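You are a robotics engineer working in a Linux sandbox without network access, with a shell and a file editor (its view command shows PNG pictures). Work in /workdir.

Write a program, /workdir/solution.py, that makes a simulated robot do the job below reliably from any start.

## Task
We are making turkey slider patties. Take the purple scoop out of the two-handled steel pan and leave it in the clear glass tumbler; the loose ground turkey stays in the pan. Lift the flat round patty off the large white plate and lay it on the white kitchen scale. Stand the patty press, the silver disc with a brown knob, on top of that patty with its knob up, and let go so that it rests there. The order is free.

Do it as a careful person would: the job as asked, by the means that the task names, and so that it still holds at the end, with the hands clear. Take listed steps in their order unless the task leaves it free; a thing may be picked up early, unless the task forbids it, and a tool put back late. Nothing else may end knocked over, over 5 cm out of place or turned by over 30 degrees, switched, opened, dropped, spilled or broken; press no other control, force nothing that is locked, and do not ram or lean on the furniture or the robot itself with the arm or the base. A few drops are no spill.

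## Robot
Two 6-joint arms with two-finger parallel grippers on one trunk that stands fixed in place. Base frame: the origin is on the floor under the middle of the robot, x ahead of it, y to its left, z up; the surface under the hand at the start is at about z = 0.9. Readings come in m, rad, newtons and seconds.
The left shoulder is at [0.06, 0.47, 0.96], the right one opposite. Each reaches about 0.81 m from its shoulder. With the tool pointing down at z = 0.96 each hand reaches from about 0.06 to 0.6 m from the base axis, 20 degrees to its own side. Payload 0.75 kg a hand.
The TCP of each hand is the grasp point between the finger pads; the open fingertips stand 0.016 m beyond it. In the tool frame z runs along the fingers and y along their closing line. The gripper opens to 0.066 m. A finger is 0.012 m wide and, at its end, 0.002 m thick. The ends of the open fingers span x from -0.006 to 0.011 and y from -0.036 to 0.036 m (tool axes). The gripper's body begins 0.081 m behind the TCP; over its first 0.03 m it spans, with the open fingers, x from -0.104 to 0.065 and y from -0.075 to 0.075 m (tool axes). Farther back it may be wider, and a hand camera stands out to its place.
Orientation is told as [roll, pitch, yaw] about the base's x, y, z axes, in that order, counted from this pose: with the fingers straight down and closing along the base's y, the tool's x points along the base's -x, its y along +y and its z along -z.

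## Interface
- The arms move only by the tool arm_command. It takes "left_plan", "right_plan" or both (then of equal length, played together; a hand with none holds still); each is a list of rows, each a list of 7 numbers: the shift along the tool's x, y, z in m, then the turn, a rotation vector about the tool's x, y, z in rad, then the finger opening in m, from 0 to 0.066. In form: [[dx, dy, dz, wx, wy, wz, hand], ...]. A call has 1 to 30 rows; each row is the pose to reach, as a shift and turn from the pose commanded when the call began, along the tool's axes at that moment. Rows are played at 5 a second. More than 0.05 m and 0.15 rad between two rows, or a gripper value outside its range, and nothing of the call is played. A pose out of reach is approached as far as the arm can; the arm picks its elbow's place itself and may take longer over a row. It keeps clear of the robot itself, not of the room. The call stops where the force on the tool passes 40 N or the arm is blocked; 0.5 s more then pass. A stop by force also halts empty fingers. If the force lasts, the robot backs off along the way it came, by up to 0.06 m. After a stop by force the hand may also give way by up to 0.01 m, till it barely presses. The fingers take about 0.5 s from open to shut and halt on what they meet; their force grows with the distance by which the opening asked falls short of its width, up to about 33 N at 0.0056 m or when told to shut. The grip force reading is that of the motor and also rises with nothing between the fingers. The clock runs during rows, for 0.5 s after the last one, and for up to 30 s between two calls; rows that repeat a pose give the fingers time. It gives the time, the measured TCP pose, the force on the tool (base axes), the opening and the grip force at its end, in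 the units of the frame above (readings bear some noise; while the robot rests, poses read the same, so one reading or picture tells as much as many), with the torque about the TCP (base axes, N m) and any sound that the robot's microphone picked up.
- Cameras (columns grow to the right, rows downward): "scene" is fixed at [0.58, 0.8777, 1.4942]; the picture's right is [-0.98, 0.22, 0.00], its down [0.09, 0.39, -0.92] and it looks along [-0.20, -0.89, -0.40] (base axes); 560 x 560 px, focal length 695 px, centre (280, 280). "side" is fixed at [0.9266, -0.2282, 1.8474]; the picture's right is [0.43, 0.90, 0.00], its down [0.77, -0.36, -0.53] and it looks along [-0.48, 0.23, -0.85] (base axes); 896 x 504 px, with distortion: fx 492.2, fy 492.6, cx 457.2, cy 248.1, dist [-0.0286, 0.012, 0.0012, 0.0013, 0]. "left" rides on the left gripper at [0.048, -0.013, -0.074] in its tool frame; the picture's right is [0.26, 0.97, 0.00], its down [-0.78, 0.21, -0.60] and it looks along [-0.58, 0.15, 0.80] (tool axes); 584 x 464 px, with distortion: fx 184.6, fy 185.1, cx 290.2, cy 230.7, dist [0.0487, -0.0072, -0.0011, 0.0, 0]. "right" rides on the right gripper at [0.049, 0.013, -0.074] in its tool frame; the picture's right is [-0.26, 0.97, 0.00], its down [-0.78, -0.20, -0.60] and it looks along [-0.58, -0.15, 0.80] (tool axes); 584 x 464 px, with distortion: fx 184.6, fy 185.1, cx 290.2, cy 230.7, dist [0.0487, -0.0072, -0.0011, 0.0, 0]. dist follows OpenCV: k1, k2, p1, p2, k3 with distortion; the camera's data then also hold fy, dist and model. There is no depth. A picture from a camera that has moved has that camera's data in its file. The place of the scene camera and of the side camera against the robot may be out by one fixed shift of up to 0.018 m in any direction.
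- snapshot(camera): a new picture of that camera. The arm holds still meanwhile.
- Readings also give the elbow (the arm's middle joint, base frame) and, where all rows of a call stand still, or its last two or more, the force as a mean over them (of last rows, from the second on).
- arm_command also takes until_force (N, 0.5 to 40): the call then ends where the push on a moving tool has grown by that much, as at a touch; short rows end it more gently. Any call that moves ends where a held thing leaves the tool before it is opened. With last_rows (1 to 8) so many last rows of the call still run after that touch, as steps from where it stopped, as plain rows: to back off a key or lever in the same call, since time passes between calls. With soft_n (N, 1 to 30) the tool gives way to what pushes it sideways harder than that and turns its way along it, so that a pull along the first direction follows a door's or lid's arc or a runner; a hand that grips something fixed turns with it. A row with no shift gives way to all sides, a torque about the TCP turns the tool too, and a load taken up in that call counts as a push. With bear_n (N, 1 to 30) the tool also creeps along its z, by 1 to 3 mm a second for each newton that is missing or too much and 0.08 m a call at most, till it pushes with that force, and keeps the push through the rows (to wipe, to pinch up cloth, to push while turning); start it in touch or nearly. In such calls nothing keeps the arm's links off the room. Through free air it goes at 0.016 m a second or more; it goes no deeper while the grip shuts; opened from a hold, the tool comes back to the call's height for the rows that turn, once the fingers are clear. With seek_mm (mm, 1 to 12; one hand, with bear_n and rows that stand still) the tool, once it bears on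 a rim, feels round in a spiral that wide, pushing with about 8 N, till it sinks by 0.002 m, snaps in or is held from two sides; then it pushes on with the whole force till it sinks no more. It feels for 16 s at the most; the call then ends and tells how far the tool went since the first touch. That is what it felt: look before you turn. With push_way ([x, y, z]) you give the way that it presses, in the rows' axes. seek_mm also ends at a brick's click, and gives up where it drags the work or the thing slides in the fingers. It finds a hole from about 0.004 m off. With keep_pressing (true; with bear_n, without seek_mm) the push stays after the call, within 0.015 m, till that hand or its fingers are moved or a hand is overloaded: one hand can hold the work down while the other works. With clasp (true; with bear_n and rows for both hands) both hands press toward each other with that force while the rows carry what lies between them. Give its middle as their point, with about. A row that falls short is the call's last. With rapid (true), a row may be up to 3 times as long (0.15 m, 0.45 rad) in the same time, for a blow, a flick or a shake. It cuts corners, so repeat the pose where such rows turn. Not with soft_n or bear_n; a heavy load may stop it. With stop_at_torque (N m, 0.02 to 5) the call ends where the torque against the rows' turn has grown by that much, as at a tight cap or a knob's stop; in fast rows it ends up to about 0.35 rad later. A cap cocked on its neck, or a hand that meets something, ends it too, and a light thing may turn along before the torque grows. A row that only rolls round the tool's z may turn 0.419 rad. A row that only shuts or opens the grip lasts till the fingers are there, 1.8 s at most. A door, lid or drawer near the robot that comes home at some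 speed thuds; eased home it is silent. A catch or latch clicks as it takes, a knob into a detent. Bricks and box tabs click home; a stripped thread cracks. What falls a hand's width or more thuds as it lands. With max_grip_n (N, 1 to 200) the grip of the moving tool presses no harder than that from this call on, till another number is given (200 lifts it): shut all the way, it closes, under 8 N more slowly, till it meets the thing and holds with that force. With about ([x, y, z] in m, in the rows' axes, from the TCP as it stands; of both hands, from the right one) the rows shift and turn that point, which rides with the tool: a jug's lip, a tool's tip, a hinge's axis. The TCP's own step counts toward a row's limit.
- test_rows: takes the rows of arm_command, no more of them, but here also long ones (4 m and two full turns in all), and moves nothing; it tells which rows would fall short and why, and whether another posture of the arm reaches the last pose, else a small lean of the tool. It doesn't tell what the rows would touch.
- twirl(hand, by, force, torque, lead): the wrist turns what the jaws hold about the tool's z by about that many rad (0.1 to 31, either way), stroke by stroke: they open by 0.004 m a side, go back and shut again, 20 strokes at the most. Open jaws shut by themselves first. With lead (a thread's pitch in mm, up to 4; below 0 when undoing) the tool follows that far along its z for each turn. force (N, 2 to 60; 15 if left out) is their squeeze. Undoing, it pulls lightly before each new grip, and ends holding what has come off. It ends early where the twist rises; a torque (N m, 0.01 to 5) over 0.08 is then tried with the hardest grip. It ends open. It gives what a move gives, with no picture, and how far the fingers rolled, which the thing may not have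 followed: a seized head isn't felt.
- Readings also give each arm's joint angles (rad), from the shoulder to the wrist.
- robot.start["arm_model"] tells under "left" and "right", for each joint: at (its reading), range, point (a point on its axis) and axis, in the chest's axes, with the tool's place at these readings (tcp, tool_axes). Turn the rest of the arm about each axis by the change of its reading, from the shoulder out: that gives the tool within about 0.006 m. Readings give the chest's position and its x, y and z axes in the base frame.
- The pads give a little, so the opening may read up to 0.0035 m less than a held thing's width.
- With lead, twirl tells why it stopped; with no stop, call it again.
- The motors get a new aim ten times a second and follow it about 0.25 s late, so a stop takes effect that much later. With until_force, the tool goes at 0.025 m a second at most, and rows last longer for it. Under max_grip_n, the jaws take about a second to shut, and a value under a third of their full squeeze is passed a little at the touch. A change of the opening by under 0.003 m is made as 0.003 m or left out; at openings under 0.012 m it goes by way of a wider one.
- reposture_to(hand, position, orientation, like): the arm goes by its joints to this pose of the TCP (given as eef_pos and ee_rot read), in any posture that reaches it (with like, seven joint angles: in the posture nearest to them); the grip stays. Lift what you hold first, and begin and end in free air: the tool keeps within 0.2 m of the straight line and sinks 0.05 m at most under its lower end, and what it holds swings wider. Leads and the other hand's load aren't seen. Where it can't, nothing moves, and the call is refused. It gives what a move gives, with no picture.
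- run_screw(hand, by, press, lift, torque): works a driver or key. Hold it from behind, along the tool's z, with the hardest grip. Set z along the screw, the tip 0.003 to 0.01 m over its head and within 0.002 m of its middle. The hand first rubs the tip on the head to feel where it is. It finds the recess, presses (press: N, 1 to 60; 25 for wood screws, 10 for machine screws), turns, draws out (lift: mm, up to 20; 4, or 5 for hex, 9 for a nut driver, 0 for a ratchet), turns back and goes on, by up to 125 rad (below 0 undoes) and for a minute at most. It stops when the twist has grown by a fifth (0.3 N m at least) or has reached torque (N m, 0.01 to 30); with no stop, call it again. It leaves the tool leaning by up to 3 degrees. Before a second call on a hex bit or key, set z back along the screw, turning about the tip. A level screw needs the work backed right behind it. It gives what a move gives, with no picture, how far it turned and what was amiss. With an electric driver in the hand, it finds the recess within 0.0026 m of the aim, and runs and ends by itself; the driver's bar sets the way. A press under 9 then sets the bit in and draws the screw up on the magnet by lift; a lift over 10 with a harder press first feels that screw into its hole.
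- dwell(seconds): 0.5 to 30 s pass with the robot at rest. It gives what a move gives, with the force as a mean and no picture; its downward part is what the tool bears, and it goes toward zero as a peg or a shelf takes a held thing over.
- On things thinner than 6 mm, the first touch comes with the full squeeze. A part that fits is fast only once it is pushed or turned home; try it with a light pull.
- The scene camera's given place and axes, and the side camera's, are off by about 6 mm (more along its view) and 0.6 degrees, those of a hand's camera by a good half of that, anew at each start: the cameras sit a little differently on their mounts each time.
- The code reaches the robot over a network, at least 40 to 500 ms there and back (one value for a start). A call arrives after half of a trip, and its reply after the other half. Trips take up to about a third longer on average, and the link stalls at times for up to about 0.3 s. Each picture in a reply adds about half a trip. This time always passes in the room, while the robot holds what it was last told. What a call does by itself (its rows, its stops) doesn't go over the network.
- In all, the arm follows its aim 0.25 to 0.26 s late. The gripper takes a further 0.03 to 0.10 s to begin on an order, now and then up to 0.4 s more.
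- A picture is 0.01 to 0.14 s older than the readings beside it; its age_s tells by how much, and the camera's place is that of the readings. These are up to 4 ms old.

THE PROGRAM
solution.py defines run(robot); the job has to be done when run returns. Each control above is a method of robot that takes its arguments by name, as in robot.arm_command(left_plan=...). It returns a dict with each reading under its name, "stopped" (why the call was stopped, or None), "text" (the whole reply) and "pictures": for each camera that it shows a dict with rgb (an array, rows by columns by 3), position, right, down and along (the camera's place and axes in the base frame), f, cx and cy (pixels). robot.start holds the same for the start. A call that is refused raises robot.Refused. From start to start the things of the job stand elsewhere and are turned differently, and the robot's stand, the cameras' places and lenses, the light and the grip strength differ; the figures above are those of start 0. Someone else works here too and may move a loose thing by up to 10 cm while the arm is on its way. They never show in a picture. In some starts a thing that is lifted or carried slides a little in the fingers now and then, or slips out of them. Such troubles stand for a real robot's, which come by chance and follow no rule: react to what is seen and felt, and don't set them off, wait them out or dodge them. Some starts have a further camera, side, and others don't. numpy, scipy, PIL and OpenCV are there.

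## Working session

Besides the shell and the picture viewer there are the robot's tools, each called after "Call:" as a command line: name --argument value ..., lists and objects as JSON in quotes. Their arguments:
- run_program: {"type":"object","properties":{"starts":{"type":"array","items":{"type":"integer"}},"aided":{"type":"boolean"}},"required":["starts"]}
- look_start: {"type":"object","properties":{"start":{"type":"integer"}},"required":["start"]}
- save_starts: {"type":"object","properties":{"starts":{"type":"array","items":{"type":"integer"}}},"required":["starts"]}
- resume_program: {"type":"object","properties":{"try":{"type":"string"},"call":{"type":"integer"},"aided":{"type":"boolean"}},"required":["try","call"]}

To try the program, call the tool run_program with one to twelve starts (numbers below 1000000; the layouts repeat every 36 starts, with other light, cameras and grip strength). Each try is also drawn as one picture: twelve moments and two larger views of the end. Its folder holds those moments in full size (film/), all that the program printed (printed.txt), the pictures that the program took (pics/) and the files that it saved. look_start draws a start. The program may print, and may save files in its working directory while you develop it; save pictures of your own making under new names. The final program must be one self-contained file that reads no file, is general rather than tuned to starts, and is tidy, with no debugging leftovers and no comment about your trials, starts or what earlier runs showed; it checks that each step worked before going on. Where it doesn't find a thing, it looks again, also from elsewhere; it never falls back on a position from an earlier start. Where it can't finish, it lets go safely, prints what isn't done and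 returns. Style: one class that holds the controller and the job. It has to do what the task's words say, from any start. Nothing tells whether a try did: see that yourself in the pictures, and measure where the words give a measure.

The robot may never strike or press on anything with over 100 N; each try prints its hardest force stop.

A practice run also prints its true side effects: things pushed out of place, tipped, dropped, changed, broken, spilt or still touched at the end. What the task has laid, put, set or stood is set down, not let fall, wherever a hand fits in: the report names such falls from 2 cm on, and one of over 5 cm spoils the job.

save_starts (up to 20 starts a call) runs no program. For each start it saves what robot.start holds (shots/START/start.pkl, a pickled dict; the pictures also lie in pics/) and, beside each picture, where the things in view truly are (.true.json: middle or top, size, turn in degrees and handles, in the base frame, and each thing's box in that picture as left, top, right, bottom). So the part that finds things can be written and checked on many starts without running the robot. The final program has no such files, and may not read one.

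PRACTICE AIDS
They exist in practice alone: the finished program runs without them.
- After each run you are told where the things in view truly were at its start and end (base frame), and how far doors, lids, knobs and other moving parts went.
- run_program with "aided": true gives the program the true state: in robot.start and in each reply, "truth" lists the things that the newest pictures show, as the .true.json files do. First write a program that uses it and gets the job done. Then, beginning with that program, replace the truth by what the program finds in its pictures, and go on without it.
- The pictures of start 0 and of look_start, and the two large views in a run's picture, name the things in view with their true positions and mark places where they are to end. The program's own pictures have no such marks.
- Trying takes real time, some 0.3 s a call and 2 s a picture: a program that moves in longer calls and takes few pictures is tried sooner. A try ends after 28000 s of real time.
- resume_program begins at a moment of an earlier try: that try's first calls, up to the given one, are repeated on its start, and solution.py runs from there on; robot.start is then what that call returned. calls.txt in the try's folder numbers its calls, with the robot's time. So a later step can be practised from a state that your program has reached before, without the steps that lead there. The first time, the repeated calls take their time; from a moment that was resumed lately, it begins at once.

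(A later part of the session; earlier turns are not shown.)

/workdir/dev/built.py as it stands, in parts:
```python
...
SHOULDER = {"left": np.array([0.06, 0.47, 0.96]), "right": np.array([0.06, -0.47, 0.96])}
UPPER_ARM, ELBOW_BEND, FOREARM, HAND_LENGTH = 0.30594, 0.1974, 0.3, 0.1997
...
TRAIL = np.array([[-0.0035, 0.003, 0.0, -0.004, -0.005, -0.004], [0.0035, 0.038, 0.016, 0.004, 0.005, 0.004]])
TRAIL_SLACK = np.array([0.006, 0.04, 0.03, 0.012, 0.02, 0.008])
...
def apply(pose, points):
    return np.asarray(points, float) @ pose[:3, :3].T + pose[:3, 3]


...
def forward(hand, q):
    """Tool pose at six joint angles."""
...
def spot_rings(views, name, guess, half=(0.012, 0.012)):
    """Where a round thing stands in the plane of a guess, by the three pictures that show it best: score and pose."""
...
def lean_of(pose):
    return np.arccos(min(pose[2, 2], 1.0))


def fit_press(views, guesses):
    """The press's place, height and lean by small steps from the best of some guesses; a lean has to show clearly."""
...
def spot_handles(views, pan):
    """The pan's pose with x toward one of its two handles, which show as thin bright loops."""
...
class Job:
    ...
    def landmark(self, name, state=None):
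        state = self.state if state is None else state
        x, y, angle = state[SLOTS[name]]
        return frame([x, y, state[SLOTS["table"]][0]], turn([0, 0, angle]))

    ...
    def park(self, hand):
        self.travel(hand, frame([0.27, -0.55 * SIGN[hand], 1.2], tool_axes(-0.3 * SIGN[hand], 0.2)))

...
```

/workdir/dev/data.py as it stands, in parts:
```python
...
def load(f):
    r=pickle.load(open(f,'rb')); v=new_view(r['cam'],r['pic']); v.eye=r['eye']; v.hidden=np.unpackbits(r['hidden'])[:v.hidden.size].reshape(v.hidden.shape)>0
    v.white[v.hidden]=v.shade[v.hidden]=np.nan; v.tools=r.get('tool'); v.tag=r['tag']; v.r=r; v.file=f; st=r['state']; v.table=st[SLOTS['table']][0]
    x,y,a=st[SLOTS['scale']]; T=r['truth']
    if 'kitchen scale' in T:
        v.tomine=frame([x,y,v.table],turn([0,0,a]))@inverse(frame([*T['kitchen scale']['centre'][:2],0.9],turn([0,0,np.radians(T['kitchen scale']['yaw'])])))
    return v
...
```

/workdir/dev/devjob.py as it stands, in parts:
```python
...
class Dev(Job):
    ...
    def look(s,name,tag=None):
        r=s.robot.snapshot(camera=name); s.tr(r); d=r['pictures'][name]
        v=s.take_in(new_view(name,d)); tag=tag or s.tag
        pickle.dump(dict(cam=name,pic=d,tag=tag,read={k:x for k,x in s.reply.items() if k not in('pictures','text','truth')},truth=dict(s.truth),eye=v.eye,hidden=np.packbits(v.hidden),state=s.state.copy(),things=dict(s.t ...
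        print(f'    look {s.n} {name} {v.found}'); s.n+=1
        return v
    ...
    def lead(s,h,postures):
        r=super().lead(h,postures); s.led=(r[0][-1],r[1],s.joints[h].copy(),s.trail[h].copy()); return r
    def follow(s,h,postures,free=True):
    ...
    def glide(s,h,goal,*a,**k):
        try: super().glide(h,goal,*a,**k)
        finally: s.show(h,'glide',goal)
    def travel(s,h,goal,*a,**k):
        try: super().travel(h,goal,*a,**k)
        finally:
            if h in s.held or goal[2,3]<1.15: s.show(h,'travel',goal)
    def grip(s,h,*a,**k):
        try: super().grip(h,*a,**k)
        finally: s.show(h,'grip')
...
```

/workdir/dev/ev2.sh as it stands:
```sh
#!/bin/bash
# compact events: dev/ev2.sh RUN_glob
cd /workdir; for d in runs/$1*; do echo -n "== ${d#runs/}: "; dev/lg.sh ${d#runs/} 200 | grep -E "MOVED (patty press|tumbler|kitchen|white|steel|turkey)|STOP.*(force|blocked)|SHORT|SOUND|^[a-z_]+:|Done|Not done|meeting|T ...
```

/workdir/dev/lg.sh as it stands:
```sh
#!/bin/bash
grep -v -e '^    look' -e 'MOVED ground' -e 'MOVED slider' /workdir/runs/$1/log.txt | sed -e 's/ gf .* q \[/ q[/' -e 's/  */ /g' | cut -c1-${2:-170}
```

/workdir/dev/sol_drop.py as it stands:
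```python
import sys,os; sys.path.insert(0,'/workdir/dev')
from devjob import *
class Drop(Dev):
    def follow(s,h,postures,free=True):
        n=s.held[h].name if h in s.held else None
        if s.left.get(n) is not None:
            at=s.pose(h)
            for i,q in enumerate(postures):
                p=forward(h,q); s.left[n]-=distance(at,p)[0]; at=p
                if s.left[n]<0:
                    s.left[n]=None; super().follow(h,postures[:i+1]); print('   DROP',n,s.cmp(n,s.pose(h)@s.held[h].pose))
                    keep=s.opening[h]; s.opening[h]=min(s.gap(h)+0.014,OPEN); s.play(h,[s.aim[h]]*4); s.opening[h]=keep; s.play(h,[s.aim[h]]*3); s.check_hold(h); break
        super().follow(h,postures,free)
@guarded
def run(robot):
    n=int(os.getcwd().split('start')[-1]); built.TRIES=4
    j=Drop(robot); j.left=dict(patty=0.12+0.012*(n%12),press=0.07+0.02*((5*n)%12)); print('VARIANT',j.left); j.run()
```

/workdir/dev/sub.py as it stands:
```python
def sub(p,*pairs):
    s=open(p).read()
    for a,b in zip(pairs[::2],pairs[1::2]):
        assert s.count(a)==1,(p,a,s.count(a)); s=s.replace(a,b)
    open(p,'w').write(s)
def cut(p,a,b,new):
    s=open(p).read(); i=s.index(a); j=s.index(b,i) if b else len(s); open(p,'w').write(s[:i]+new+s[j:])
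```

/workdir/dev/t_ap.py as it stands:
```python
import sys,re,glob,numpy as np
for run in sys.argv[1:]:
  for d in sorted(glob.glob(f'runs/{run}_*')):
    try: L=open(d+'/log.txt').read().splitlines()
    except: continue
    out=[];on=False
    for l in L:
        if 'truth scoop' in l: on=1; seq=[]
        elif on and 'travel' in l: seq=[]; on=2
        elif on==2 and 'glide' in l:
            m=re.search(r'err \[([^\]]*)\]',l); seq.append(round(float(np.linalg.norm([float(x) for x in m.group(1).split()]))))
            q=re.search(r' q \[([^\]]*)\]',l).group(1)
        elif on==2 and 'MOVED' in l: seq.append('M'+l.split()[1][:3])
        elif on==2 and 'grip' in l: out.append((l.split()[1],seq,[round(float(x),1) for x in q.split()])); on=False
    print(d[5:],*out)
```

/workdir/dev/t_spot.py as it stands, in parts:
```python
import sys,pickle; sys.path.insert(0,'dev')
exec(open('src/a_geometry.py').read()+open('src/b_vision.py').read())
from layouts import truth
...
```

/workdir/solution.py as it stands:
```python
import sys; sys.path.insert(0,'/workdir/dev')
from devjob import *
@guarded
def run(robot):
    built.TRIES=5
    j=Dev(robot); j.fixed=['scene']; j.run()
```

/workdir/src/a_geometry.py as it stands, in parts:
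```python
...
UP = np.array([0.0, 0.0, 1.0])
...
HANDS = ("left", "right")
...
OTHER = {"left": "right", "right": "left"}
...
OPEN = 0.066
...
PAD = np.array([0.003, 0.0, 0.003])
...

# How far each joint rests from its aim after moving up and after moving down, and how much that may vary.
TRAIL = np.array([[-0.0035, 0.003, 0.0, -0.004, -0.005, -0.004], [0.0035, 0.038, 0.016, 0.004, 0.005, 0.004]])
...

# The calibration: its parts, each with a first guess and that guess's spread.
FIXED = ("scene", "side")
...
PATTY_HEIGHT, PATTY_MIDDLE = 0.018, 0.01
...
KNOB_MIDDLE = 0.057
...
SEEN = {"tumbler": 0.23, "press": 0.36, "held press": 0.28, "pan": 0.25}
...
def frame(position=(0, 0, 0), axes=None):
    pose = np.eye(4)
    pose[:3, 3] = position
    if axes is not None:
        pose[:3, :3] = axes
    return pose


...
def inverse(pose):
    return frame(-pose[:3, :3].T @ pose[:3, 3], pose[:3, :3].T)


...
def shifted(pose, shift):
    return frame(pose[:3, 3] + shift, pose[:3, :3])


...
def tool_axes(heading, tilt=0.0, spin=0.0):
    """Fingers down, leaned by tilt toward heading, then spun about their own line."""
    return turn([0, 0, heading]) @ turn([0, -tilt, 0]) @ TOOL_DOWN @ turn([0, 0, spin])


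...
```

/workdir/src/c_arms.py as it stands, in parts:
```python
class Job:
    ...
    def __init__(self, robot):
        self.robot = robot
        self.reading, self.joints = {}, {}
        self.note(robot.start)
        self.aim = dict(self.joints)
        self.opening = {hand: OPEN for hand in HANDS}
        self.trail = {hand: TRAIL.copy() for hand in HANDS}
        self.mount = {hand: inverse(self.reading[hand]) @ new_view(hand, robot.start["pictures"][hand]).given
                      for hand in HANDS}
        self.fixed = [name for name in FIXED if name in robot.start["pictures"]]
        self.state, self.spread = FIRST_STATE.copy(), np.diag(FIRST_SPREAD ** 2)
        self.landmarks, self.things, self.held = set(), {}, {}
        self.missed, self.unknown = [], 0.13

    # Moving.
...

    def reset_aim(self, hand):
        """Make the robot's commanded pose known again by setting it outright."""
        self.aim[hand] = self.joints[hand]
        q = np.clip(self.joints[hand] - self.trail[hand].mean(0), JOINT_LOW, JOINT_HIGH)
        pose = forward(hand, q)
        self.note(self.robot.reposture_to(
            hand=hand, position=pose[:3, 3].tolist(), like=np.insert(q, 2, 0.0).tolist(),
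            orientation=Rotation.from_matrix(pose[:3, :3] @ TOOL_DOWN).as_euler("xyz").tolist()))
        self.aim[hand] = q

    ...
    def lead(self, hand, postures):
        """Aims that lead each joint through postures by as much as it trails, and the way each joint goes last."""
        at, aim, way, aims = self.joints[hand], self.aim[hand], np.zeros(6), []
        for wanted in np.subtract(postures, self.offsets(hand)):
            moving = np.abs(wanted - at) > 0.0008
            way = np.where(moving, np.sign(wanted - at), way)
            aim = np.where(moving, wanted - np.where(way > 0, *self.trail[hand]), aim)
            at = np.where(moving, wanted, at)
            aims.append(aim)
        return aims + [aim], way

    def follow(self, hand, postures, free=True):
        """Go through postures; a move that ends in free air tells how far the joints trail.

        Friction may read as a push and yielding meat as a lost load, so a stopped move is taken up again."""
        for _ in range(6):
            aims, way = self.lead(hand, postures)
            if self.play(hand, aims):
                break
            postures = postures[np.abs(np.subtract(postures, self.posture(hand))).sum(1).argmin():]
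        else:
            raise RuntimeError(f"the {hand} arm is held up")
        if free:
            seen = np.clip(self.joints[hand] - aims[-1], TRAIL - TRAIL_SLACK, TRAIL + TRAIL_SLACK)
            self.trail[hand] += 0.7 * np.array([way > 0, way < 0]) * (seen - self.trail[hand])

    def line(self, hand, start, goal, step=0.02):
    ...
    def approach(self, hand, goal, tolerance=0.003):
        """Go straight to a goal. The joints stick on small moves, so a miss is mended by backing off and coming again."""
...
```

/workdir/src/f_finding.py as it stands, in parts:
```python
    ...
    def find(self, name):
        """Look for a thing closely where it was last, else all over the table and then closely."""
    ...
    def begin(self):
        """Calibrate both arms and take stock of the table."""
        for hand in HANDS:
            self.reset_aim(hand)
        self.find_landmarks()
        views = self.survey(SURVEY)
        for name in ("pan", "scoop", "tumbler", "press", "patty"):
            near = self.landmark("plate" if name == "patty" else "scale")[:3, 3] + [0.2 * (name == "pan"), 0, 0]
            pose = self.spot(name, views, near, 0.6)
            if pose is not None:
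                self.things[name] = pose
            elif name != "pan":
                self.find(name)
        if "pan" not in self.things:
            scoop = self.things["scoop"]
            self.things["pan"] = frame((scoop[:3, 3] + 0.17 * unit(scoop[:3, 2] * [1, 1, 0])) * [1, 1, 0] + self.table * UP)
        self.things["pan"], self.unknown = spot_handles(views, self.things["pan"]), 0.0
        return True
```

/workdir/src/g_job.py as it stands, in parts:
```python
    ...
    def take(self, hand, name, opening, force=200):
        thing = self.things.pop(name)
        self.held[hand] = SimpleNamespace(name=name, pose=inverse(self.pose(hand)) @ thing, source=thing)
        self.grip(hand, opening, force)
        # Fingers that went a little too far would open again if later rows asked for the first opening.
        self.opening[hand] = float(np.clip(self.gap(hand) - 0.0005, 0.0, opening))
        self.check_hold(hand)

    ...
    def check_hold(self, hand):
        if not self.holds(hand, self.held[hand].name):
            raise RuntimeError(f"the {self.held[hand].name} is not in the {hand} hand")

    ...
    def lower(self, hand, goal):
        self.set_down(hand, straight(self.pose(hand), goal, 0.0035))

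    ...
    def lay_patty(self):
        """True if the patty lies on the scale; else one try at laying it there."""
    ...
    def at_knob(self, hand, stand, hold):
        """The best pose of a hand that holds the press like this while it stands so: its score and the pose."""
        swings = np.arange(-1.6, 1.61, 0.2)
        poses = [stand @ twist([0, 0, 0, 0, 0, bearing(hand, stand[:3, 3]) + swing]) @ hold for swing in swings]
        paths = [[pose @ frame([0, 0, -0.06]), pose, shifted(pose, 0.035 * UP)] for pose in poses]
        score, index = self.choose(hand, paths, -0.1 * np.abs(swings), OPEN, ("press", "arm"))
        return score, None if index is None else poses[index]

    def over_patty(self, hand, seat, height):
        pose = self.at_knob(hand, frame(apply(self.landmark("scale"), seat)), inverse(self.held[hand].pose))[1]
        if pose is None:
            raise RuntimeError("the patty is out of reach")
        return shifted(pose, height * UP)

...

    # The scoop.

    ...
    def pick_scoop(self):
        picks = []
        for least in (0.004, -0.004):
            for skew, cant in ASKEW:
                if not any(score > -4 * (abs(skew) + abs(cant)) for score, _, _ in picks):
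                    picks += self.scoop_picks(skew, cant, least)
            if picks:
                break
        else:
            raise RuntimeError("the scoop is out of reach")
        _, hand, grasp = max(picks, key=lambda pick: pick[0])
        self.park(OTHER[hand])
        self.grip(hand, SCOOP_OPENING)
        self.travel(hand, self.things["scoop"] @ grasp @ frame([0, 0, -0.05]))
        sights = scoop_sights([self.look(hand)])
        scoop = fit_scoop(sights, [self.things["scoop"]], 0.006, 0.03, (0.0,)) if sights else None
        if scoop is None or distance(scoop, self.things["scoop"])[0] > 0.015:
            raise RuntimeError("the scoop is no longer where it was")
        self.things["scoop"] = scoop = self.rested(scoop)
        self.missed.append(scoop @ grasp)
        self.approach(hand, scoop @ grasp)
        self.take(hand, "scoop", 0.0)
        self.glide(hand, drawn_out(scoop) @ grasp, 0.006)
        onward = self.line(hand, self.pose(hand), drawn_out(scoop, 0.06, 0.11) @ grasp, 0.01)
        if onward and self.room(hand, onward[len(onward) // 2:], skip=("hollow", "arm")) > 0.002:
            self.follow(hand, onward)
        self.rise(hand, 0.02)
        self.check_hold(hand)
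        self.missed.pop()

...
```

Call:
run_program --starts '[108,109,110,111,112,113,114,115,116,117]' --aided true

```text
start 108: the program ran to its end; ended at 391 s after 166 calls; force stops 0; side effects: none; picture: runs/036_start108/film.png
truly, at the start (base frame, m): purple portion scoop middle [0.654, -0.123, 0.984], turned 45.0 degrees; tumbler middle [0.469, 0.105, 0.946], turned -35.0 degrees; turkey patty middle [0.45, -0.38, 0.915]; kitchen scale pan top [0.37, -0.112, 0.918], turned 0.0 degrees; patty press middle [0.305, 0.119, 0.937], turned -180.0 degrees; kitchen scale middle [0.37, -0.13, 0.909], turned 0.0 degrees; kitchen scale tare button middle [0.425, -0.216, 0.919], slid to -0.0 (shut 0.0, open 0.002); white patty plate middle [0.45, -0.38, 0.912], turned -90.0 degrees
truly, at the end (base frame, m): purple portion scoop middle [0.458, 0.083, 0.976], turned 63.0 degrees; tumbler middle [0.469, 0.105, 0.946], turned -35.0 degrees; turkey patty middle [0.371, -0.112, 0.926]; kitchen scale pan top [0.37, -0.112, 0.918], turned 0.0 degrees; patty press middle [0.371, -0.112, 0.973], turned 162.0 degrees; white patty plate middle [0.45, -0.38, 0.912], turned -90.0 degrees
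truly, parts that move: kitchen scale tare button slides from 0 (shut) to 2 (open) mm: -0 at the start, -0 to -0 on the way, -0 at the end

start 109: the program ran to its end; ended at 405 s after 176 calls; force stops 0; side effects: none; picture: runs/036_start109/film.png
truly, at the start (base frame, m): purple portion scoop middle [0.654, -0.073, 0.984], turned 45.0 degrees; tumbler middle [0.478, 0.178, 0.946], turned 65.0 degrees; turkey patty middle [0.45, -0.33, 0.915]; kitchen scale pan top [0.37, -0.062, 0.918], turned 0.0 degrees; patty press middle [0.303, 0.155, 0.937], turned -158.0 degrees; kitchen scale middle [0.37, -0.08, 0.909], turned 0.0 degrees; kitchen scale tare button middle [0.425, -0.166, 0.919], slid to -0.0 (shut 0.0, open 0.002); white patty plate middle [0.45, -0.33, 0.912], turned -90.0 degrees
truly, at the end (base frame, m): purple portion scoop middle [0.471, 0.154, 0.976], turned 73.0 degrees; tumbler middle [0.478, 0.178, 0.946], turned 65.0 degrees; turkey patty middle [0.371, -0.062, 0.926]; kitchen scale pan top [0.37, -0.062, 0.918], turned 0.0 degrees; patty press middle [0.367, -0.059, 0.973], turned -169.0 degrees; white patty plate middle [0.45, -0.33, 0.912], turned -90.0 degrees
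truly, parts that move: kitchen scale tare button slides from 0 (shut) to 2 (open) mm: -0 at the start, -0 to -0 on the way, -0 at the end

start 110: the program ran to its end; ended at 370 s after 167 calls; force stops 0; side effects: none; picture: runs/036_start110/film.png
truly, at the start (base frame, m): purple portion scoop middle [0.654, -0.023, 0.984], turned 45.0 degrees; tumbler middle [0.316, 0.144, 0.946], turned -10.0 degrees; turkey patty middle [0.45, -0.28, 0.915]; kitchen scale pan top [0.37, -0.012, 0.918], turned 0.0 degrees; patty press middle [0.384, 0.269, 0.937], turned -172.0 degrees; kitchen scale middle [0.37, -0.03, 0.909], turned 0.0 degrees; kitchen scale tare button middle [0.425, -0.116, 0.919], slid to -0.0 (shut 0.0, open 0.002); white patty plate middle [0.45, -0.28, 0.912], turned -90.0 degrees
truly, at the end (base frame, m): purple portion scoop middle [0.308, 0.12, 0.976], turned 73.0 degrees; tumbler middle [0.316, 0.144, 0.946], turned -10.0 degrees; turkey patty middle [0.372, -0.012, 0.926]; kitchen scale pan top [0.37, -0.012, 0.918], turned 0.0 degrees; patty press middle [0.37, -0.01, 0.972], turned 163.0 degrees; white patty plate middle [0.45, -0.28, 0.912], turned -90.0 degrees
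truly, parts that move: kitchen scale tare button slides from 0 (shut) to 2 (open) mm: -0 at the start, -0 to -0 on the way, -0 at the end

start 111: the program ran to its end; ended at 373 s after 165 calls; force stops 0; side effects: none; picture: runs/036_start111/film.png
truly, at the start (base frame, m): purple portion scoop middle [0.654, -0.123, 0.984], turned 45.0 degrees; tumbler middle [0.466, 0.096, 0.946], turned -3.0 degrees; turkey patty middle [0.45, -0.38, 0.915]; kitchen scale pan top [0.37, -0.112, 0.918], turned 0.0 degrees; patty press middle [0.311, 0.091, 0.937], turned 85.0 degrees; kitchen scale middle [0.37, -0.13, 0.909], turned 0.0 degrees; kitchen scale tare button middle [0.425, -0.216, 0.919], slid to -0.0 (shut 0.0, open 0.002); white patty plate middle [0.45, -0.38, 0.912], turned -90.0 degrees
truly, at the end (base frame, m): purple portion scoop middle [0.453, 0.075, 0.976], turned 58.0 degrees; tumbler middle [0.466, 0.096, 0.946], turned -3.0 degrees; turkey patty middle [0.373, -0.107, 0.926]; kitchen scale pan top [0.37, -0.112, 0.918], turned 0.0 degrees; patty press middle [0.371, -0.107, 0.973], turned 69.0 degrees; white patty plate middle [0.45, -0.38, 0.912], turned -90.0 degrees
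truly, parts that move: kitchen scale tare button slides from 0 (shut) to 2 (open) mm: -0 at the start, -0 to -0 on the way, -0 at the end

start 112: the program ran to its end; ended at 349 s after 175 calls; force stops 0; side effects: none; picture: runs/036_start112/film.png
truly, at the start (base frame, m): purple portion scoop middle [0.654, -0.123, 0.984], turned 45.0 degrees; tumbler middle [0.48, 0.135, 0.946], turned 125.0 degrees; turkey patty middle [0.45, -0.38, 0.915]; kitchen scale pan top [0.37, -0.112, 0.918], turned 0.0 degrees; patty press middle [0.283, 0.133, 0.937], turned -74.0 degrees; kitchen scale tare button middle [0.425, -0.216, 0.919], slid to -0.0 (shut 0.0, open 0.002); kitchen scale middle [0.37, -0.13, 0.909], turned 0.0 degrees; white patty plate middle [0.45, -0.38, 0.912], turned -90.0 degrees
truly, at the end (base frame, m): purple portion scoop middle [0.464, 0.116, 0.976], turned 47.0 degrees; tumbler middle [0.48, 0.135, 0.946], turned 125.0 degrees; turkey patty middle [0.371, -0.109, 0.926]; kitchen scale pan top [0.37, -0.112, 0.918], turned 0.0 degrees; patty press middle [0.368, -0.11, 0.973], turned -95.0 degrees; white patty plate middle [0.45, -0.38, 0.912], turned -90.0 degrees
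truly, parts that move: kitchen scale tare button slides from 0 (shut) to 2 (open) mm: -0 at the start, -0 to -0 on the way, -0 at the end

start 113: the program ran to its end; ended at 437 s after 202 calls; force stops 0; side effects: none; picture: runs/036_start113/film.png
truly, at the start (base frame, m): purple portion scoop middle [0.654, -0.023, 0.984], turned 45.0 degrees; tumbler middle [0.495, 0.22, 0.946], turned -24.0 degrees; turkey patty middle [0.45, -0.28, 0.915]; kitchen scale pan top [0.37, -0.012, 0.918], turned 0.0 degrees; patty press middle [0.332, 0.236, 0.937], turned 160.0 degrees; kitchen scale middle [0.37, -0.03, 0.909], turned 0.0 degrees; kitchen scale tare button middle [0.425, -0.116, 0.919], slid to -0.0 (shut 0.0, open 0.002); white patty plate middle [0.45, -0.28, 0.912], turned -90.0 degrees
truly, at the end (base frame, m): purple portion scoop middle [0.555, 0.274, 0.976], turned 112.0 degrees; tumbler middle [0.545, 0.297, 0.946], turned -20.0 degrees; turkey patty middle [0.372, -0.013, 0.926]; kitchen scale pan top [0.37, -0.012, 0.918], turned 0.0 degrees; patty press middle [0.368, -0.013, 0.972], turned 144.0 degrees; white patty plate middle [0.45, -0.28, 0.912], turned -90.0 degrees
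truly, parts that move: kitchen scale tare button slides from 0 (shut) to 2 (open) mm: -0 at the start, -0 to -0 on the way, -0 at the end

start 114: the program ran to its end; ended at 468 s after 196 calls; force stops 0; side effects: none; picture: runs/036_start114/film.png
truly, at the start (base frame, m): purple portion scoop middle [0.654, -0.023, 0.984], turned 45.0 degrees; tumbler middle [0.502, 0.279, 0.946], turned -112.0 degrees; turkey patty middle [0.45, -0.28, 0.915]; kitchen scale pan top [0.37, -0.012, 0.918], turned 0.0 degrees; patty press middle [0.299, 0.247, 0.937], turned -69.0 degrees; kitchen scale middle [0.37, -0.03, 0.909], turned 0.0 degrees; kitchen scale tare button middle [0.425, -0.116, 0.919], slid to -0.0 (shut 0.0, open 0.002); white patty plate middle [0.45, -0.28, 0.912], turned -90.0 degrees
truly, at the end (base frame, m): purple portion scoop middle [0.514, 0.257, 0.976], turned 118.0 degrees; tumbler middle [0.502, 0.279, 0.946], turned -112.0 degrees; turkey patty middle [0.372, -0.011, 0.926]; kitchen scale pan top [0.37, -0.012, 0.918], turned 0.0 degrees; patty press middle [0.371, -0.009, 0.972], turned -83.0 degrees; white patty plate middle [0.45, -0.28, 0.912], turned -90.0 degrees
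truly, parts that move: kitchen scale tare button slides from 0 (shut) to 2 (open) mm: -0 at the start, -0 to -0 on the way, -0 at the end

start 115: the program ran to its end; ended at 438 s after 166 calls; force stops 0; side effects: none; picture: runs/036_start115/film.png
truly, at the start (base frame, m): purple portion scoop middle [0.654, -0.123, 0.984], turned 45.0 degrees; tumbler middle [0.481, 0.115, 0.946], turned -5.0 degrees; turkey patty middle [0.45, -0.38, 0.915]; kitchen scale pan top [0.37, -0.112, 0.918], turned 0.0 degrees; patty press middle [0.351, 0.178, 0.937], turned -16.0 degrees; kitchen scale middle [0.37, -0.13, 0.909], turned 0.0 degrees; kitchen scale tare button middle [0.425, -0.216, 0.919], slid to -0.0 (shut 0.0, open 0.002); white patty plate middle [0.45, -0.38, 0.912], turned -90.0 degrees
truly, at the end (base frame, m): purple portion scoop middle [0.473, 0.092, 0.976], turned 71.0 degrees; tumbler middle [0.481, 0.115, 0.946], turned -5.0 degrees; turkey patty middle [0.371, -0.109, 0.926]; kitchen scale pan top [0.37, -0.112, 0.918], turned 0.0 degrees; patty press middle [0.372, -0.107, 0.973], turned -9.0 degrees; white patty plate middle [0.45, -0.38, 0.912], turned -90.0 degrees
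truly, parts that move: kitchen scale tare button slides from 0 (shut) to 2 (open) mm: -0 at the start, -0 to -0 on the way, -0 at the end

start 116: the program ran to its end; ended at 503 s after 214 calls; force stops 0; side effects: none; picture: runs/036_start116/film.png
truly, at the start (base frame, m): purple portion scoop middle [0.654, -0.023, 0.984], turned 45.0 degrees; tumbler middle [0.463, 0.269, 0.946], turned 81.0 degrees; turkey patty middle [0.45, -0.28, 0.915]; kitchen scale pan top [0.37, -0.012, 0.918], turned 0.0 degrees; patty press middle [0.303, 0.299, 0.937], turned 91.0 degrees; kitchen scale middle [0.37, -0.03, 0.909], turned 0.0 degrees; white patty plate middle [0.45, -0.28, 0.912], turned -90.0 degrees; kitchen scale tare button middle [0.425, -0.116, 0.919], slid to -0.0 (shut 0.0, open 0.002)
truly, at the end (base frame, m): purple portion scoop middle [0.483, 0.255, 0.976], turned 142.0 degrees; tumbler middle [0.463, 0.269, 0.946], turned 81.0 degrees; turkey patty middle [0.373, -0.008, 0.925]; kitchen scale pan top [0.37, -0.012, 0.918], turned 0.0 degrees; patty press middle [0.37, -0.013, 0.971], turned 69.0 degrees; white patty plate middle [0.45, -0.28, 0.912], turned -90.0 degrees
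truly, parts that move: kitchen scale tare button slides from 0 (shut) to 2 (open) mm: -0 at the start, -0 to -0 on the way, -0 at the end

start 117: the program ran to its end; ended at 359 s after 167 calls; force stops 0; side effects: none; picture: runs/036_start117/film.png
truly, at the start (base frame, m): purple portion scoop middle [0.654, -0.123, 0.984], turned 45.0 degrees; tumbler middle [0.45, 0.078, 0.946], turned 18.0 degrees; turkey patty middle [0.45, -0.38, 0.915]; kitchen scale pan top [0.37, -0.112, 0.918], turned 0.0 degrees; patty press middle [0.304, 0.127, 0.937], turned -84.0 degrees; kitchen scale middle [0.37, -0.13, 0.909], turned 0.0 degrees; kitchen scale tare button middle [0.425, -0.216, 0.919], slid to -0.0 (shut 0.0, open 0.002); white patty plate middle [0.45, -0.38, 0.912], turned -90.0 degrees
truly, at the end (base frame, m): purple portion scoop middle [0.443, 0.054, 0.976], turned 75.0 degrees; tumbler middle [0.45, 0.078, 0.946], turned 18.0 degrees; turkey patty middle [0.372, -0.109, 0.926]; kitchen scale pan top [0.37, -0.112, 0.918], turned 0.0 degrees; patty press middle [0.37, -0.11, 0.973], turned -102.0 degrees; white patty plate middle [0.45, -0.38, 0.912], turned -90.0 degrees
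truly, parts that move: kitchen scale tare button slides from 0 (shut) to 2 (open) mm: -0 at the start, -0 to -0 on the way, -0 at the end
```

```bash
cd /workdir; dev/ev2.sh 036 400 | grep -v '^$'; python dev/t_ap.py 036 | sed -e "s/[',]//g"; cat > dev/t_tr.py <<'E'
import sys,glob,pickle,numpy as np
from built import *
import matplotlib; matplotlib.use('Agg'); import matplotlib.pyplot as plt
rows=[]
for i,d in enumerate(sorted(sum([glob.glob(f'runs/{r}_*/trail.pkl') for r in sys.argv[1:]],[]))):
    f=open(d,'rb')
    while True:
        try: h,free,held,q,aim,way,q0,tr=pickle.load(f)
        except EOFError: break
        if free: rows.append(dict(run=i,h=h,held=held,q=q,seen=q-aim,way=way,q0=q0,pred=np.where(way>0,*tr)))
pickle.dump(rows,open('dev/trail_rows.pkl','wb'))
print(len(rows))
E
PYTHONPATH=$PYTHONPATH:dev python dev/t_tr.py 036
```

```text
== 036_start108: Done.|
== 036_start109: Done.|
== 036_start110: Done.|
== 036_start111: Done.|
== 036_start112: Done.|
== 036_start113:  tumbler -> [.545 .297 .946] 0| HO|Done.|
== 036_start114:  HO|Done.|
== 036_start115: Done.|
== 036_start116: lp: patty lost r| HO|Done.|
== 036_start117: Done.|
036_start108 (r [3 1] [0.7 0.7 0.8 -0.7 1.1 1.8])
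036_start109 (r [3 1] [0.5 0.6 1.5 2.7 0.6 -2.7])
036_start110 (r [4 2] [0.6 0.7 0.9 0.3 0.5 -0.3])
036_start111 (r [5 2] [0.3 0.5 1.2 1.1 0.6 2.0])
036_start112 (r [1 1] [0.4 0.5 1.6 2.5 0.5 0.6])
036_start113 (r [3 1] [0.6 0.7 0.9 0.5 0.6 -0.4])
036_start114 (r [3 1] [0.6 0.7 0.8 0.2 0.6 -0.1])
036_start115 (r [4 1] [0.4 0.5 1.5 2.4 0.5 -2.4])
036_start116 (r [9 3] [0.6 0.8 0.8 0.2 0.6 -0.3])
036_start117 (r [6 2] [0.4 0.5 1.2 0.7 0.5 2.4])Traceback (most recent call last):
  File "/workdir/dev/t_tr.py", line 3, in <module>
    import matplotlib; matplotlib.use('Agg'); import matplotlib.pyplot as plt
    ^^^^^^^^^^^^^^^^^
ModuleNotFoundError: No module named 'matplotlib'
```

```bash
cd /workdir; sed -i '/matplotlib/d' dev/t_tr.py; PYTHONPATH=$PYTHONPATH:dev python dev/t_tr.py 036; cat > dev/t_tr2.py <<'E'
import pickle,numpy as np
from built import *
np.set_printoptions(precision=4,suppress=True,linewidth=200)
R=pickle.load(open('dev/trail_rows.pkl','rb'))
def levers(q):
    up=np.sin(q[1]+ELBOW_BEND)*UPPER_ARM; fo=np.sin(q[1]+q[2])*FOREARM
    p=forward('right',q); tip=np.array([np.cos(q[0]),np.sin(q[0]),0])@p[:3,2]*0.12
    return up,fo,tip
for j in (0,1,2,3,4):
  for w in (1,-1):
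    S=[r for r in R if r['way'][j]==w and abs(r['q'][j]-r['q0'][j])>0.03]
    y=np.array([r['seen'][j] for r in S]); p=np.array([r['pred'][j] for r in S])
    X=np.array([[1,*levers(r['q']),r['held']=='press'] for r in S],float)
    c=np.linalg.lstsq(X,y,rcond=None)[0]; e=y-X@c
    g=np.array([r['run']*2+(r['h']=='left') for r in S])
    e2=e-np.array([e[g==k].mean() for k in g])
    print(j,w,len(S),'mean %.4f sd %.4f now err %.4f (max %.3f) model %.4f per-run %.4f'%(y.mean(),y.std(),(y-p).std(),abs(y-p).max(),e.std(),e2.std()),c)
E
PYTHONPATH=$PYTHONPATH:dev python dev/t_tr2.py
```

```text
950
0 1 307 mean -0.0015 sd 0.0037 now err 0.0033 (max 0.017) model 0.0036 per-run 0.0030 [-0.0057 -0.0085  0.0131  0.0291  0.003 ]
0 -1 321 mean 0.0037 sd 0.0044 now err 0.0044 (max 0.016) model 0.0044 per-run 0.0039 [ 0.0087  0.001  -0.0147 -0.0265 -0.0007]
1 1 398 mean 0.0017 sd 0.0051 now err 0.0053 (max 0.029) model 0.0044 per-run 0.0038 [-0.0093  0.0271  0.023   0.0279  0.0076]
1 -1 311 mean 0.0288 sd 0.0131 now err 0.0140 (max 0.038) model 0.0052 per-run 0.0043 [-0.0001  0.088   0.086   0.0685 -0.0107]
2 1 363 mean -0.0004 sd 0.0054 now err 0.0062 (max 0.028) model 0.0054 per-run 0.0050 [ 0.0001  0.002  -0.0018 -0.0009 -0.0001]
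2 -1 385 mean 0.0145 sd 0.0082 now err 0.0088 (max 0.036) model 0.0081 per-run 0.0072 [ 0.006  -0.0099  0.0345 -0.011   0.0049]
3 1 241 mean -0.0063 sd 0.0054 now err 0.0061 (max 0.026) model 0.0050 per-run 0.0044 [ 0.0369 -0.0078 -0.1481  0.0148 -0.0062]
3 -1 278 mean 0.0020 sd 0.0056 now err 0.0058 (max 0.027) model 0.0054 per-run 0.0046 [-0.0057  0.0113  0.0304 -0.0501 -0.0058]
4 1 404 mean -0.0032 sd 0.0050 now err 0.0056 (max 0.018) model 0.0048 per-run 0.0046 [ 0.0017  0.005  -0.0237  0.0474 -0.0017]
4 -1 344 mean 0.0052 sd 0.0046 now err 0.0055 (max 0.022) model 0.0046 per-run 0.0043 [-0.004  -0.0059  0.0339 -0.0063  0.0024]
```

```bash
cd /workdir; cat > dev/t_tr3.py <<'E'
import pickle,numpy as np
from built import *
np.set_printoptions(precision=4,suppress=True,linewidth=200)
R=pickle.load(open('dev/trail_rows.pkl','rb'))
def reach(h,q): return np.linalg.norm((apply(forward(h,q),[0,0,-0.1])-SHOULDER[h])[:2])
for j in (1,2):
 for w in (1,-1):
    S=[r for r in R if r['way'][j]==w and abs(r['q'][j]-r['q0'][j])>0.03]
    y=np.array([r['seen'][j] for r in S]); X=np.array([[1,reach(r['h'],r['q'])] for r in S]); c=np.linalg.lstsq(X,y,rcond=None)[0]; print(j,w,c,(y-X@c).std(),X[:,1].min(),X[:,1].max())
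T0=TRAIL.copy(); T0[:,1]=[-0.007,-0.002]; SAG=np.zeros((2,6)); SAG[:,1]=[0.025,0.086]
for sag,T,sl in((0*SAG,TRAIL,0.04),(SAG,T0,0.04),(SAG,T0,0.02)):
  for rate in (0,0.2,0.35,0.5,0.7):
    tr={}; E=[];N=[]; slack=TRAIL_SLACK.copy(); slack[1]=sl
    for r in R:
        t=tr.setdefault((r['run'],r['h']),T.copy()); ex=sag*reach(r['h'],r['q']); way=r['way']
        e=(r['seen']-np.where(way>0,*(t+ex)))*(way!=0)
        d=forward(r['h'],r['q']+e)[:3,3]-forward(r['h'],r['q'])[:3,3]; E.append(np.linalg.norm(d)); N.append(np.abs(r['q']-r['q0']).max()<0.25)
        seen=np.clip(r['seen']-ex,T-slack,T+slack); t+=rate*np.array([way>0,way<0])*(seen-t)
    E=np.array(E)*1e3;N=np.array(N); print(sl,rate,'all',np.percentile(E,[50,90,99]).round(1),'short',np.percentile(E[N],[50,90,99]).round(1))
E
PYTHONPATH=$PYTHONPATH:dev python dev/t_tr3.py; grep -n "trail" dev/sim.py | head
```

```text
1 1 [-0.0108  0.0284] 0.0044478899190561185 0.19951444112671274 0.6462100128785604
1 -1 [-0.0001  0.085 ] 0.005407826190802882 0.15583431496757771 0.6147915634628386
2 1 [-0.0009  0.0014] 0.005433728001776042 0.15583431496757771 0.63263701515934
2 -1 [ 0.0182 -0.0082] 0.008150994266065357 0.19023847042345177 0.6462100128785604
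0.04 0 all [ 2.9  7.5 10.8] short [ 2.8  6.4 11.5]
0.04 0.2 all [ 2.6  6.9 12. ] short [ 2.6  7.2 14.3]
0.04 0.35 all [ 2.5  6.8 13.3] short [ 2.4  6.6 14.8]
0.04 0.5 all [ 2.4  7.  14.1] short [ 2.3  6.5 14.4]
0.04 0.7 all [ 2.4  7.4 15.1] short [ 2.1  6.5 13.4]
0.04 0 all [2.  4.  8.7] short [2.1 3.8 8.2]
0.04 0.2 all [1.5 3.4 8.3] short [1.6 3.3 7.7]
0.04 0.35 all [1.6 3.6 8.5] short [1.6 3.5 8.1]
0.04 0.5 all [1.7 3.9 9.5] short [1.6 3.8 8.7]
0.04 0.7 all [ 1.8  4.3 10.7] short [ 1.7  4.3 10. ]
0.02 0 all [2.  4.  8.7] short [2.1 3.8 8.2]
0.02 0.2 all [1.5 3.3 8.3] short [1.6 3.3 7.7]
0.02 0.35 all [1.6 3.6 8.2] short [1.6 3.5 7.3]
0.02 0.5 all [1.7 3.9 8.5] short [1.6 3.8 7.9]
0.02 0.7 all [ 1.8  4.3 10. ] short [1.7 4.3 9.4]
19:        s.trail={h:np.zeros((2,6)) for h in HANDS}
```

```bash
cd /workdir; cp -r src src_bak_036; cat dev/sub.py; sed -n 1,60p dev/sim.py
```

```text
def sub(p,*pairs):
    s=open(p).read()
    for a,b in zip(pairs[::2],pairs[1::2]):
        assert s.count(a)==1,(p,a,s.count(a)); s=s.replace(a,b)
    open(p,'w').write(s)
def cut(p,a,b,new):
    s=open(p).read(); i=s.index(a); j=s.index(b,i) if b else len(s); open(p,'w').write(s[:i]+new+s[j:])
"""Kinematic stand-in for planning tests: perfect tracking, perception = truth + noise."""
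import sys,glob,pickle,json,time,io,contextlib,traceback; sys.path.insert(0,'/workdir/dev')
import built
from built import *
np.set_printoptions(precision=3,suppress=True,linewidth=200)
class Refused(Exception): pass
def truth(s):
    T={}
    for f in glob.glob(f'/workdir/shots/{s}/pics/*.true.json'):
        for t in json.load(open(f))['things']: T[t['name']]=t
    c=lambda n:np.array([*T[n]['centre'][:2],0.9])
    W=dict(tumbler=frame(c('tumbler')),press=frame(c('patty press')),pan=frame(c('purple portion scoop')+[.097,.073,0],turn([0,0,2.69])),patty=frame(c('turkey patty')+[0,0,.006]),plate=frame(c('turkey patty')),scale=frame(c('turkey patty')+[-.08,.25,0]))
    W['scoop']=frame(T['purple portion scoop']['centre'],tool_axes(np.pi/4,0.628,np.pi))@frame([0.0065,0,-0.082]); return W
class Sim(Job):
    def __init__(s,start,seed=0,disturb=None,slip=None,verbose=False):
        s.W=truth(start); s.rng=np.random.default_rng(seed); s.disturb=disturb; s.slip=slip; s.att={}; s.g={h:OPEN for h in HANDS}; s.events=[]; s.worst={}; s.rows=0; s.looks=0; s.minel=9; s.carried=0; s.verbose=verbose; s.tag=''; s.high={}
        s.slipat=s.rng.uniform(0.18,0.32) if slip=='scoop' else s.rng.uniform(0.03,0.28); s.scoop0=s.W['scoop']; s.cpu={}
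        super().__init__(SimpleNamespace(start=pickle.load(open(f'/workdir/shots/{start}/start.pkl','rb')),Refused=Refused))
        s.trail={h:np.zeros((2,6)) for h in HANDS}
        built.spot_rings=lambda views,name,g,half:(1,s.seen(name)) if np.linalg.norm((s.W[name][:3,3]-g[:3,3])[:2])<0.025 else (0,None)
        built.fit_press=lambda views,gs:(1,gs[0])
        built.spot_handles=lambda views,pan: pan
        built.scoop_sights=lambda views,holder=None: SimpleNamespace(holder=holder,count=3)
        def fit(sights,guesses,shift,angle,rolls=None):
            p=s.seen('scoop')
            if sights.holder: p=inverse(s.pose(sights.holder))@p
            return p if distance(p,guesses[0])[0]<3*shift+0.01 else None
        built.fit_scoop=fit
    def seen(s,n):
        if n=='scoop': return s.W[n]@twist(s.rng.normal(0,[.001]*3+[.01,.01,.05]))
        return shifted(s.W[n],s.rng.normal(0,[.001,.001,0]))
    def gap(s,h): return s.g[h]
    def reset_aim(s,h): s.aim[h]=s.joints[h]
    def ev(s,t):
        s.events.append(t)
        if s.verbose: print('   ',t,file=sys.stderr)
    def look(s,name):
        s.looks+=1
        for n in('plate','scale'): s.state[SLOTS[n]][:2]=s.W[n][:2,3]; s.landmarks.add(n)
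        return SimpleNamespace(name=name,eye=frame())
    def camera(s,v,st): return frame()
    def spot(s,n,views,near,half):
        if not views or n!='scoop' and np.abs((s.W[n][:3,3]-near)[:2]).max()>half or s.W[n][2,3]<0.5: return None
        return s.seen(n)
    def spot_patty(s,v,near,half):
        p=s.seen('patty')[:3,3]; return p+circle(0.032,0.01,40)[0] if np.linalg.norm((p-near)[:2])<0.035 else None
    def holds(s,h,name): return h in s.att and s.att[h][0]==name
    def truegaps(s,h):
        keep=s.things,s.held,s.unknown,s.landmarks,s.state.copy()
        own=[a[0] for a in s.att.values()]
        s.things={n:p for n,p in s.W.items() if n not in own}; s.held={k:SimpleNamespace(name=a[0],pose=a[1]) for k,a in s.att.items()}; s.unknown=0; s.landmarks=set()
        both=len(s.att)==2 or (own==['scoop'] and s.tag=='hand_over')
        out={}
        for n in list(s.things)+['arm']:
            skip=tuple(k for k in list(s.things)+['arm','button','hollow'] if k!=n)+(('scoop',) if both and n=='arm' else ())
            if n=='pan' and (own==['scoop'] or 'scoop' in s.things and 0): skip+=('scoop',) if np.linalg.norm((s.W['scoop'][:3,3]-s.W['pan'][:3,3])[:2])<0.24 and s.tag=='pick_scoop' else ()
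            if n=='tumbler' and s.tag=='set_down': skip+=('scoop',)
            if n in('plate','scale') and s.tag in('set_down','grasping'): continue
            g=s.gaps(h,[s.posture(h)],skip=skip); out['table']=g[0]; out['trunk']=g[1]
            if len(g)>2: out[n]=g[2:].min()
```

```bash
cd /workdir; cat > dev/t_pg.py <<'E'
import sys,re,glob,numpy as np
for run in sys.argv[1:]:
  for d in sorted(glob.glob(f'runs/{run}_*')):
    L=open(d+'/log.txt').read().splitlines(); tag=''; out=[]; cur=None
    for l in L:
        if l.startswith('STEP'): tag=l.split()[1]; cur=None
        if tag!='lay_patty': continue
        if ' glide' in l: e=[float(x) for x in re.search(r'err \[([^\]]*)\]',l).group(1).split()]
        if 'holds' in l:
            m=re.search(r'miss \[([^\]]*)\] top (\d+)',l); g=l.split()[4]
            if cur is None: cur=[f'e{e[2]:+.0f} g{1e3*float(g):.0f}']; out.append(cur)
            s=f"{float(m.group(1).split()[2]):.0f}/{m.group(2)}"+('' if 'True' in l else '!')
            if cur[-1]!=s: cur.append(s)
    print(d[5:],*[' '.join(c)+' |' for c in out])
E
python dev/t_pg.py 035 036
```

```text
035_start100 e+1 g37 3/12 4/12 5/22 |
035_start101 e+3 g37 8/11 15/19! | e-0 g37 8/11 10/12 9/11 10/13 |
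035_start102 e+1 g37 4/11 6/12 6/19 |
035_start103 e+4 g38 8/12 11/12 13/13 14/14 |
035_start104 e+3 g38 6/12 7/13 9/12 10/13 |
035_start105 e+3 g38 7/11 8/11 39/12! | e-0 g37 8/12 10/12 10/13 |
035_start106 e+2 g39 7/11 9/12 11/12 12/12 |
035_start107 e+2 g37 7/11 8/12 9/13 |
035_start96 e+2 g38 8/12 10/12 |
035_start97 e+1 g37 8/11 8/12 19/13 48/11! | e-0 g35 7/12 8/11 8/13 |
035_start98 e+2 g37 7/12 7/11 9/11 8/12 |
035_start99 e+2 g38 7/12 9/13 10/12 |
036_start108 e+1 g37 8/11 10/12 13/12 |
036_start109 e+1 g37 8/12 9/12 10/12 |
036_start110 e+2 g37 5/12 6/12 8/11 9/14 |
036_start111 e+4 g38 6/12 9/12 10/13 |
036_start112 e+1 g38 9/11 11/11 12/11 12/12 |
036_start113 e+0 g37 7/12 6/12 9/12 10/13 |
036_start114 e+2 g37 8/12 10/14 10/11 |
036_start115 e+2 g37 6/11 8/13 9/14 9/12 |
036_start116 e+3 g37 7/12 8/13 37/12! | e+1 g37 8/12 9/12 7/13 |
036_start117 e+3 g37 7/12 9/12 11/13 |
```

```bash
cd /workdir; cat > /tmp/ed.py <<'E'
import sys; sys.path.insert(0,'dev')
from sub import *
cut('src/a_geometry.py','# How far each joint rests','# The calibration:','''# How far each joint rests from its aim after moving up and after moving down, what each metre of reach adds to that,
# and how much it may vary.
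TRAIL = np.array([[-0.0025, -0.011, 0.0, -0.005, -0.004, -0.004], [0.0035, 0.0, 0.015, 0.003, 0.005, 0.004]])
TRAIL_PER_REACH = np.outer([0.028, 0.085], [0, 1, 0, 0, 0, 0])
TRAIL_SLACK = np.array([0.006, 0.025, 0.02, 0.012, 0.02, 0.008])

''')
sub('src/c_arms.py',
'self.trail = {hand: TRAIL.copy() for hand in HANDS}','self.learnt = {hand: np.zeros_like(TRAIL) for hand in HANDS}',
'''    def reset_aim(self, hand):''','''    def trail(self, hand, q):
        reach = np.linalg.norm((apply(forward(hand, q), [0, 0, -0.1]) - SHOULDER[hand])[:2])
        return TRAIL + reach * TRAIL_PER_REACH + self.learnt[hand]

    def reset_aim(self, hand):''',
'self.joints[hand] - self.trail[hand].mean(0)','self.joints[hand] - self.trail(hand, self.joints[hand]).mean(0)',
'*self.trail[hand]), aim)','*self.trail(hand, wanted)), aim)',
'''            seen = np.clip(self.joints[hand] - aims[-1], TRAIL - TRAIL_SLACK, TRAIL + TRAIL_SLACK)
            self.trail[hand] += 0.7 * np.array([way > 0, way < 0]) * (seen - self.trail[hand])
''','''            miss = np.array([way > 0, way < 0]) * (self.joints[hand] - aims[-1] - self.trail(hand, self.joints[hand]))
            self.learnt[hand] = np.clip(self.learnt[hand] + 0.35 * miss, -TRAIL_SLACK, TRAIL_SLACK)
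''',
'''        self.missed, self.unknown = [], 0.13
''','''        self.missed, self.unknown, self.press_home = [], 0.13, None
''')
sub('src/g_job.py','self.approach(hand, scoop @ grasp)','self.approach(hand, scoop @ grasp, 0.005)')
cut('src/g_job.py','    def over_patty(','    # The scoop.','''    def over_seat(self, hand, seat, height):
        pose = self.at_knob(hand, frame(seat), inverse(self.held[hand].pose))[1]
        if pose is None:
            raise RuntimeError("the place for the press is out of reach")
        return shifted(pose, height * UP)

    def pick_press(self, seat):
        """Take the press by its knob with the hand and the hold that also reach a seat; gives that hand."""
        stand = self.things["press"]
        holds = {tilt: frame(KNOB_MIDDLE * UP, tool_axes(0, tilt)) @ frame(-PAD) for tilt in np.arange(0, 1.21, 0.1)}
        score, hand, tilt = max((min(self.at_knob(hand, end, holds[tilt])[0] for end in (stand, frame(seat))) - tilt, hand, tilt)
                                for hand, tilt in product(HANDS, holds))
        if not np.isfinite(score):
            raise RuntimeError("the press is out of reach")
        self.park(OTHER[hand])
        grasp = self.at_knob(hand, stand, holds[tilt])[1]
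        self.grip(hand, OPEN)
        self.travel(hand, grasp @ frame([0, 0, -0.06]))
        score, seen = spot_rings([self.look(hand)], "press", stand, (0.02, 0.02))
        if score < SEEN["press"]:
            raise RuntimeError("the press is no longer where it was")
        grasp = shifted(grasp, seen[:3, 3] - stand[:3, 3])
        self.things["press"] = grasp @ inverse(holds[tilt])
        self.approach(hand, grasp)
        self.take(hand, "press", 0.0)
        self.glide(hand, shifted(grasp, 0.03 * UP), 0.005)
        return hand

    def move_press(self, seat):
        """Stand the press on a seat, which is kept in the scale's axes since pictures on the way refine those."""
        on_scale = apply(inverse(self.landmark("scale")), seat)
        hand = self.pick_press(seat)
        self.travel(hand, self.over_seat(hand, apply(self.landmark("scale"), on_scale), 0.025), level=True)
        views = [self.look(camera) for camera in (hand, *self.fixed)]
        self.check_hold(hand)
        load, seat = self.held[hand], apply(self.landmark("scale"), on_scale)
        score, seen = fit_press(views, [shifted(self.pose(hand) @ load.pose, -slid * UP) for slid in (0, 0.006, 0.012)])
        if score > SEEN["held press"]:
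            load.pose = inverse(self.pose(hand)) @ seen
        self.glide(hand, self.over_seat(hand, seat, 0.014), 0.006)
        self.lower(hand, self.over_seat(hand, seat, 0.0))

    def press_on_patty(self):
        press, patty = self.things["press"], self.things["patty"]
        off = press[:3, 3] - patty[:3, 3]
        return np.linalg.norm(off[:2]) < 0.015 and off[2] > 0.006 and lean_of(press) < 0.15 and self.on_scale(press[:3, 3], 0.05)

    def stand_press(self):
        """True if the press stands level on the patty; else one try at standing it there, with the patty in view first."""
        stand = self.find("press")[:3, 3]
        if self.press_on_patty():
            return True
        if self.on_scale(stand, 0.09):
            self.move_press(self.press_home)
            self.find("press")
        elif not self.on_scale(stand, 0.15):
            self.press_home = np.r_[stand[:2], self.table]
        if self.lay_patty():
            self.move_press(self.things["patty"][:3, 3] + PATTY_HEIGHT * UP)
        return False

''')
sub('src/f_finding.py','''        self.things["pan"], self.unknown = spot_handles(views, self.things["pan"]), 0.0
''','''        self.things["pan"], self.unknown = spot_handles(views, self.things["pan"]), 0.0
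        self.press_home = np.r_[self.things["press"][:2, 3], self.table]
''')
sub('src/g_job.py','''        elif not self.on_scale(stand, 0.15):
            self.press_home = np.r_[stand[:2], self.table]
''','')
sub('dev/sim.py','''        s.trail={h:np.zeros((2,6)) for h in HANDS}
''','','''    def gap(s,h): return s.g[h]''','''    def trail(s,h,q): return np.zeros((2,6))
    def gap(s,h): return s.g[h]''')
sub('dev/devjob.py','s.trail[h].copy()','s.trail(h,postures[-1])')
E
python /tmp/ed.py; ./build.sh; cat dev/simf.sh; time dev/simf.sh
```

```text
#!/bin/bash
export OMP_NUM_THREADS=1 OPENBLAS_NUM_THREADS=1; cd /workdir; echo "## $*"
python3 dev/sim.py "$@" 2>&1 | awk '/^ ?[0-9]+ (ok|FAIL)/{if(b&&bad)print b; b=$0; k=0; bad=($2=="FAIL"||$0~/Not done/); n++; next}{if(k++<4)b=b"\n"$0} END{if(bad)print b; print n" run"}' | sed -e 's/high \[[^]]*\] //' -e 's/tumbler@move_scoop: [0-9]//' | uniq | cut -c1-200
## 
36 run
real	1m38.939s
user	3m7.239s
sys	0m0.313s
```

```bash
cd /workdir; dev/simf.sh -s press; dev/simf.sh -d press; cp dev/sol_drop.py solution.py
```

```text
## -s press
36 run
## -d press
36 run
```

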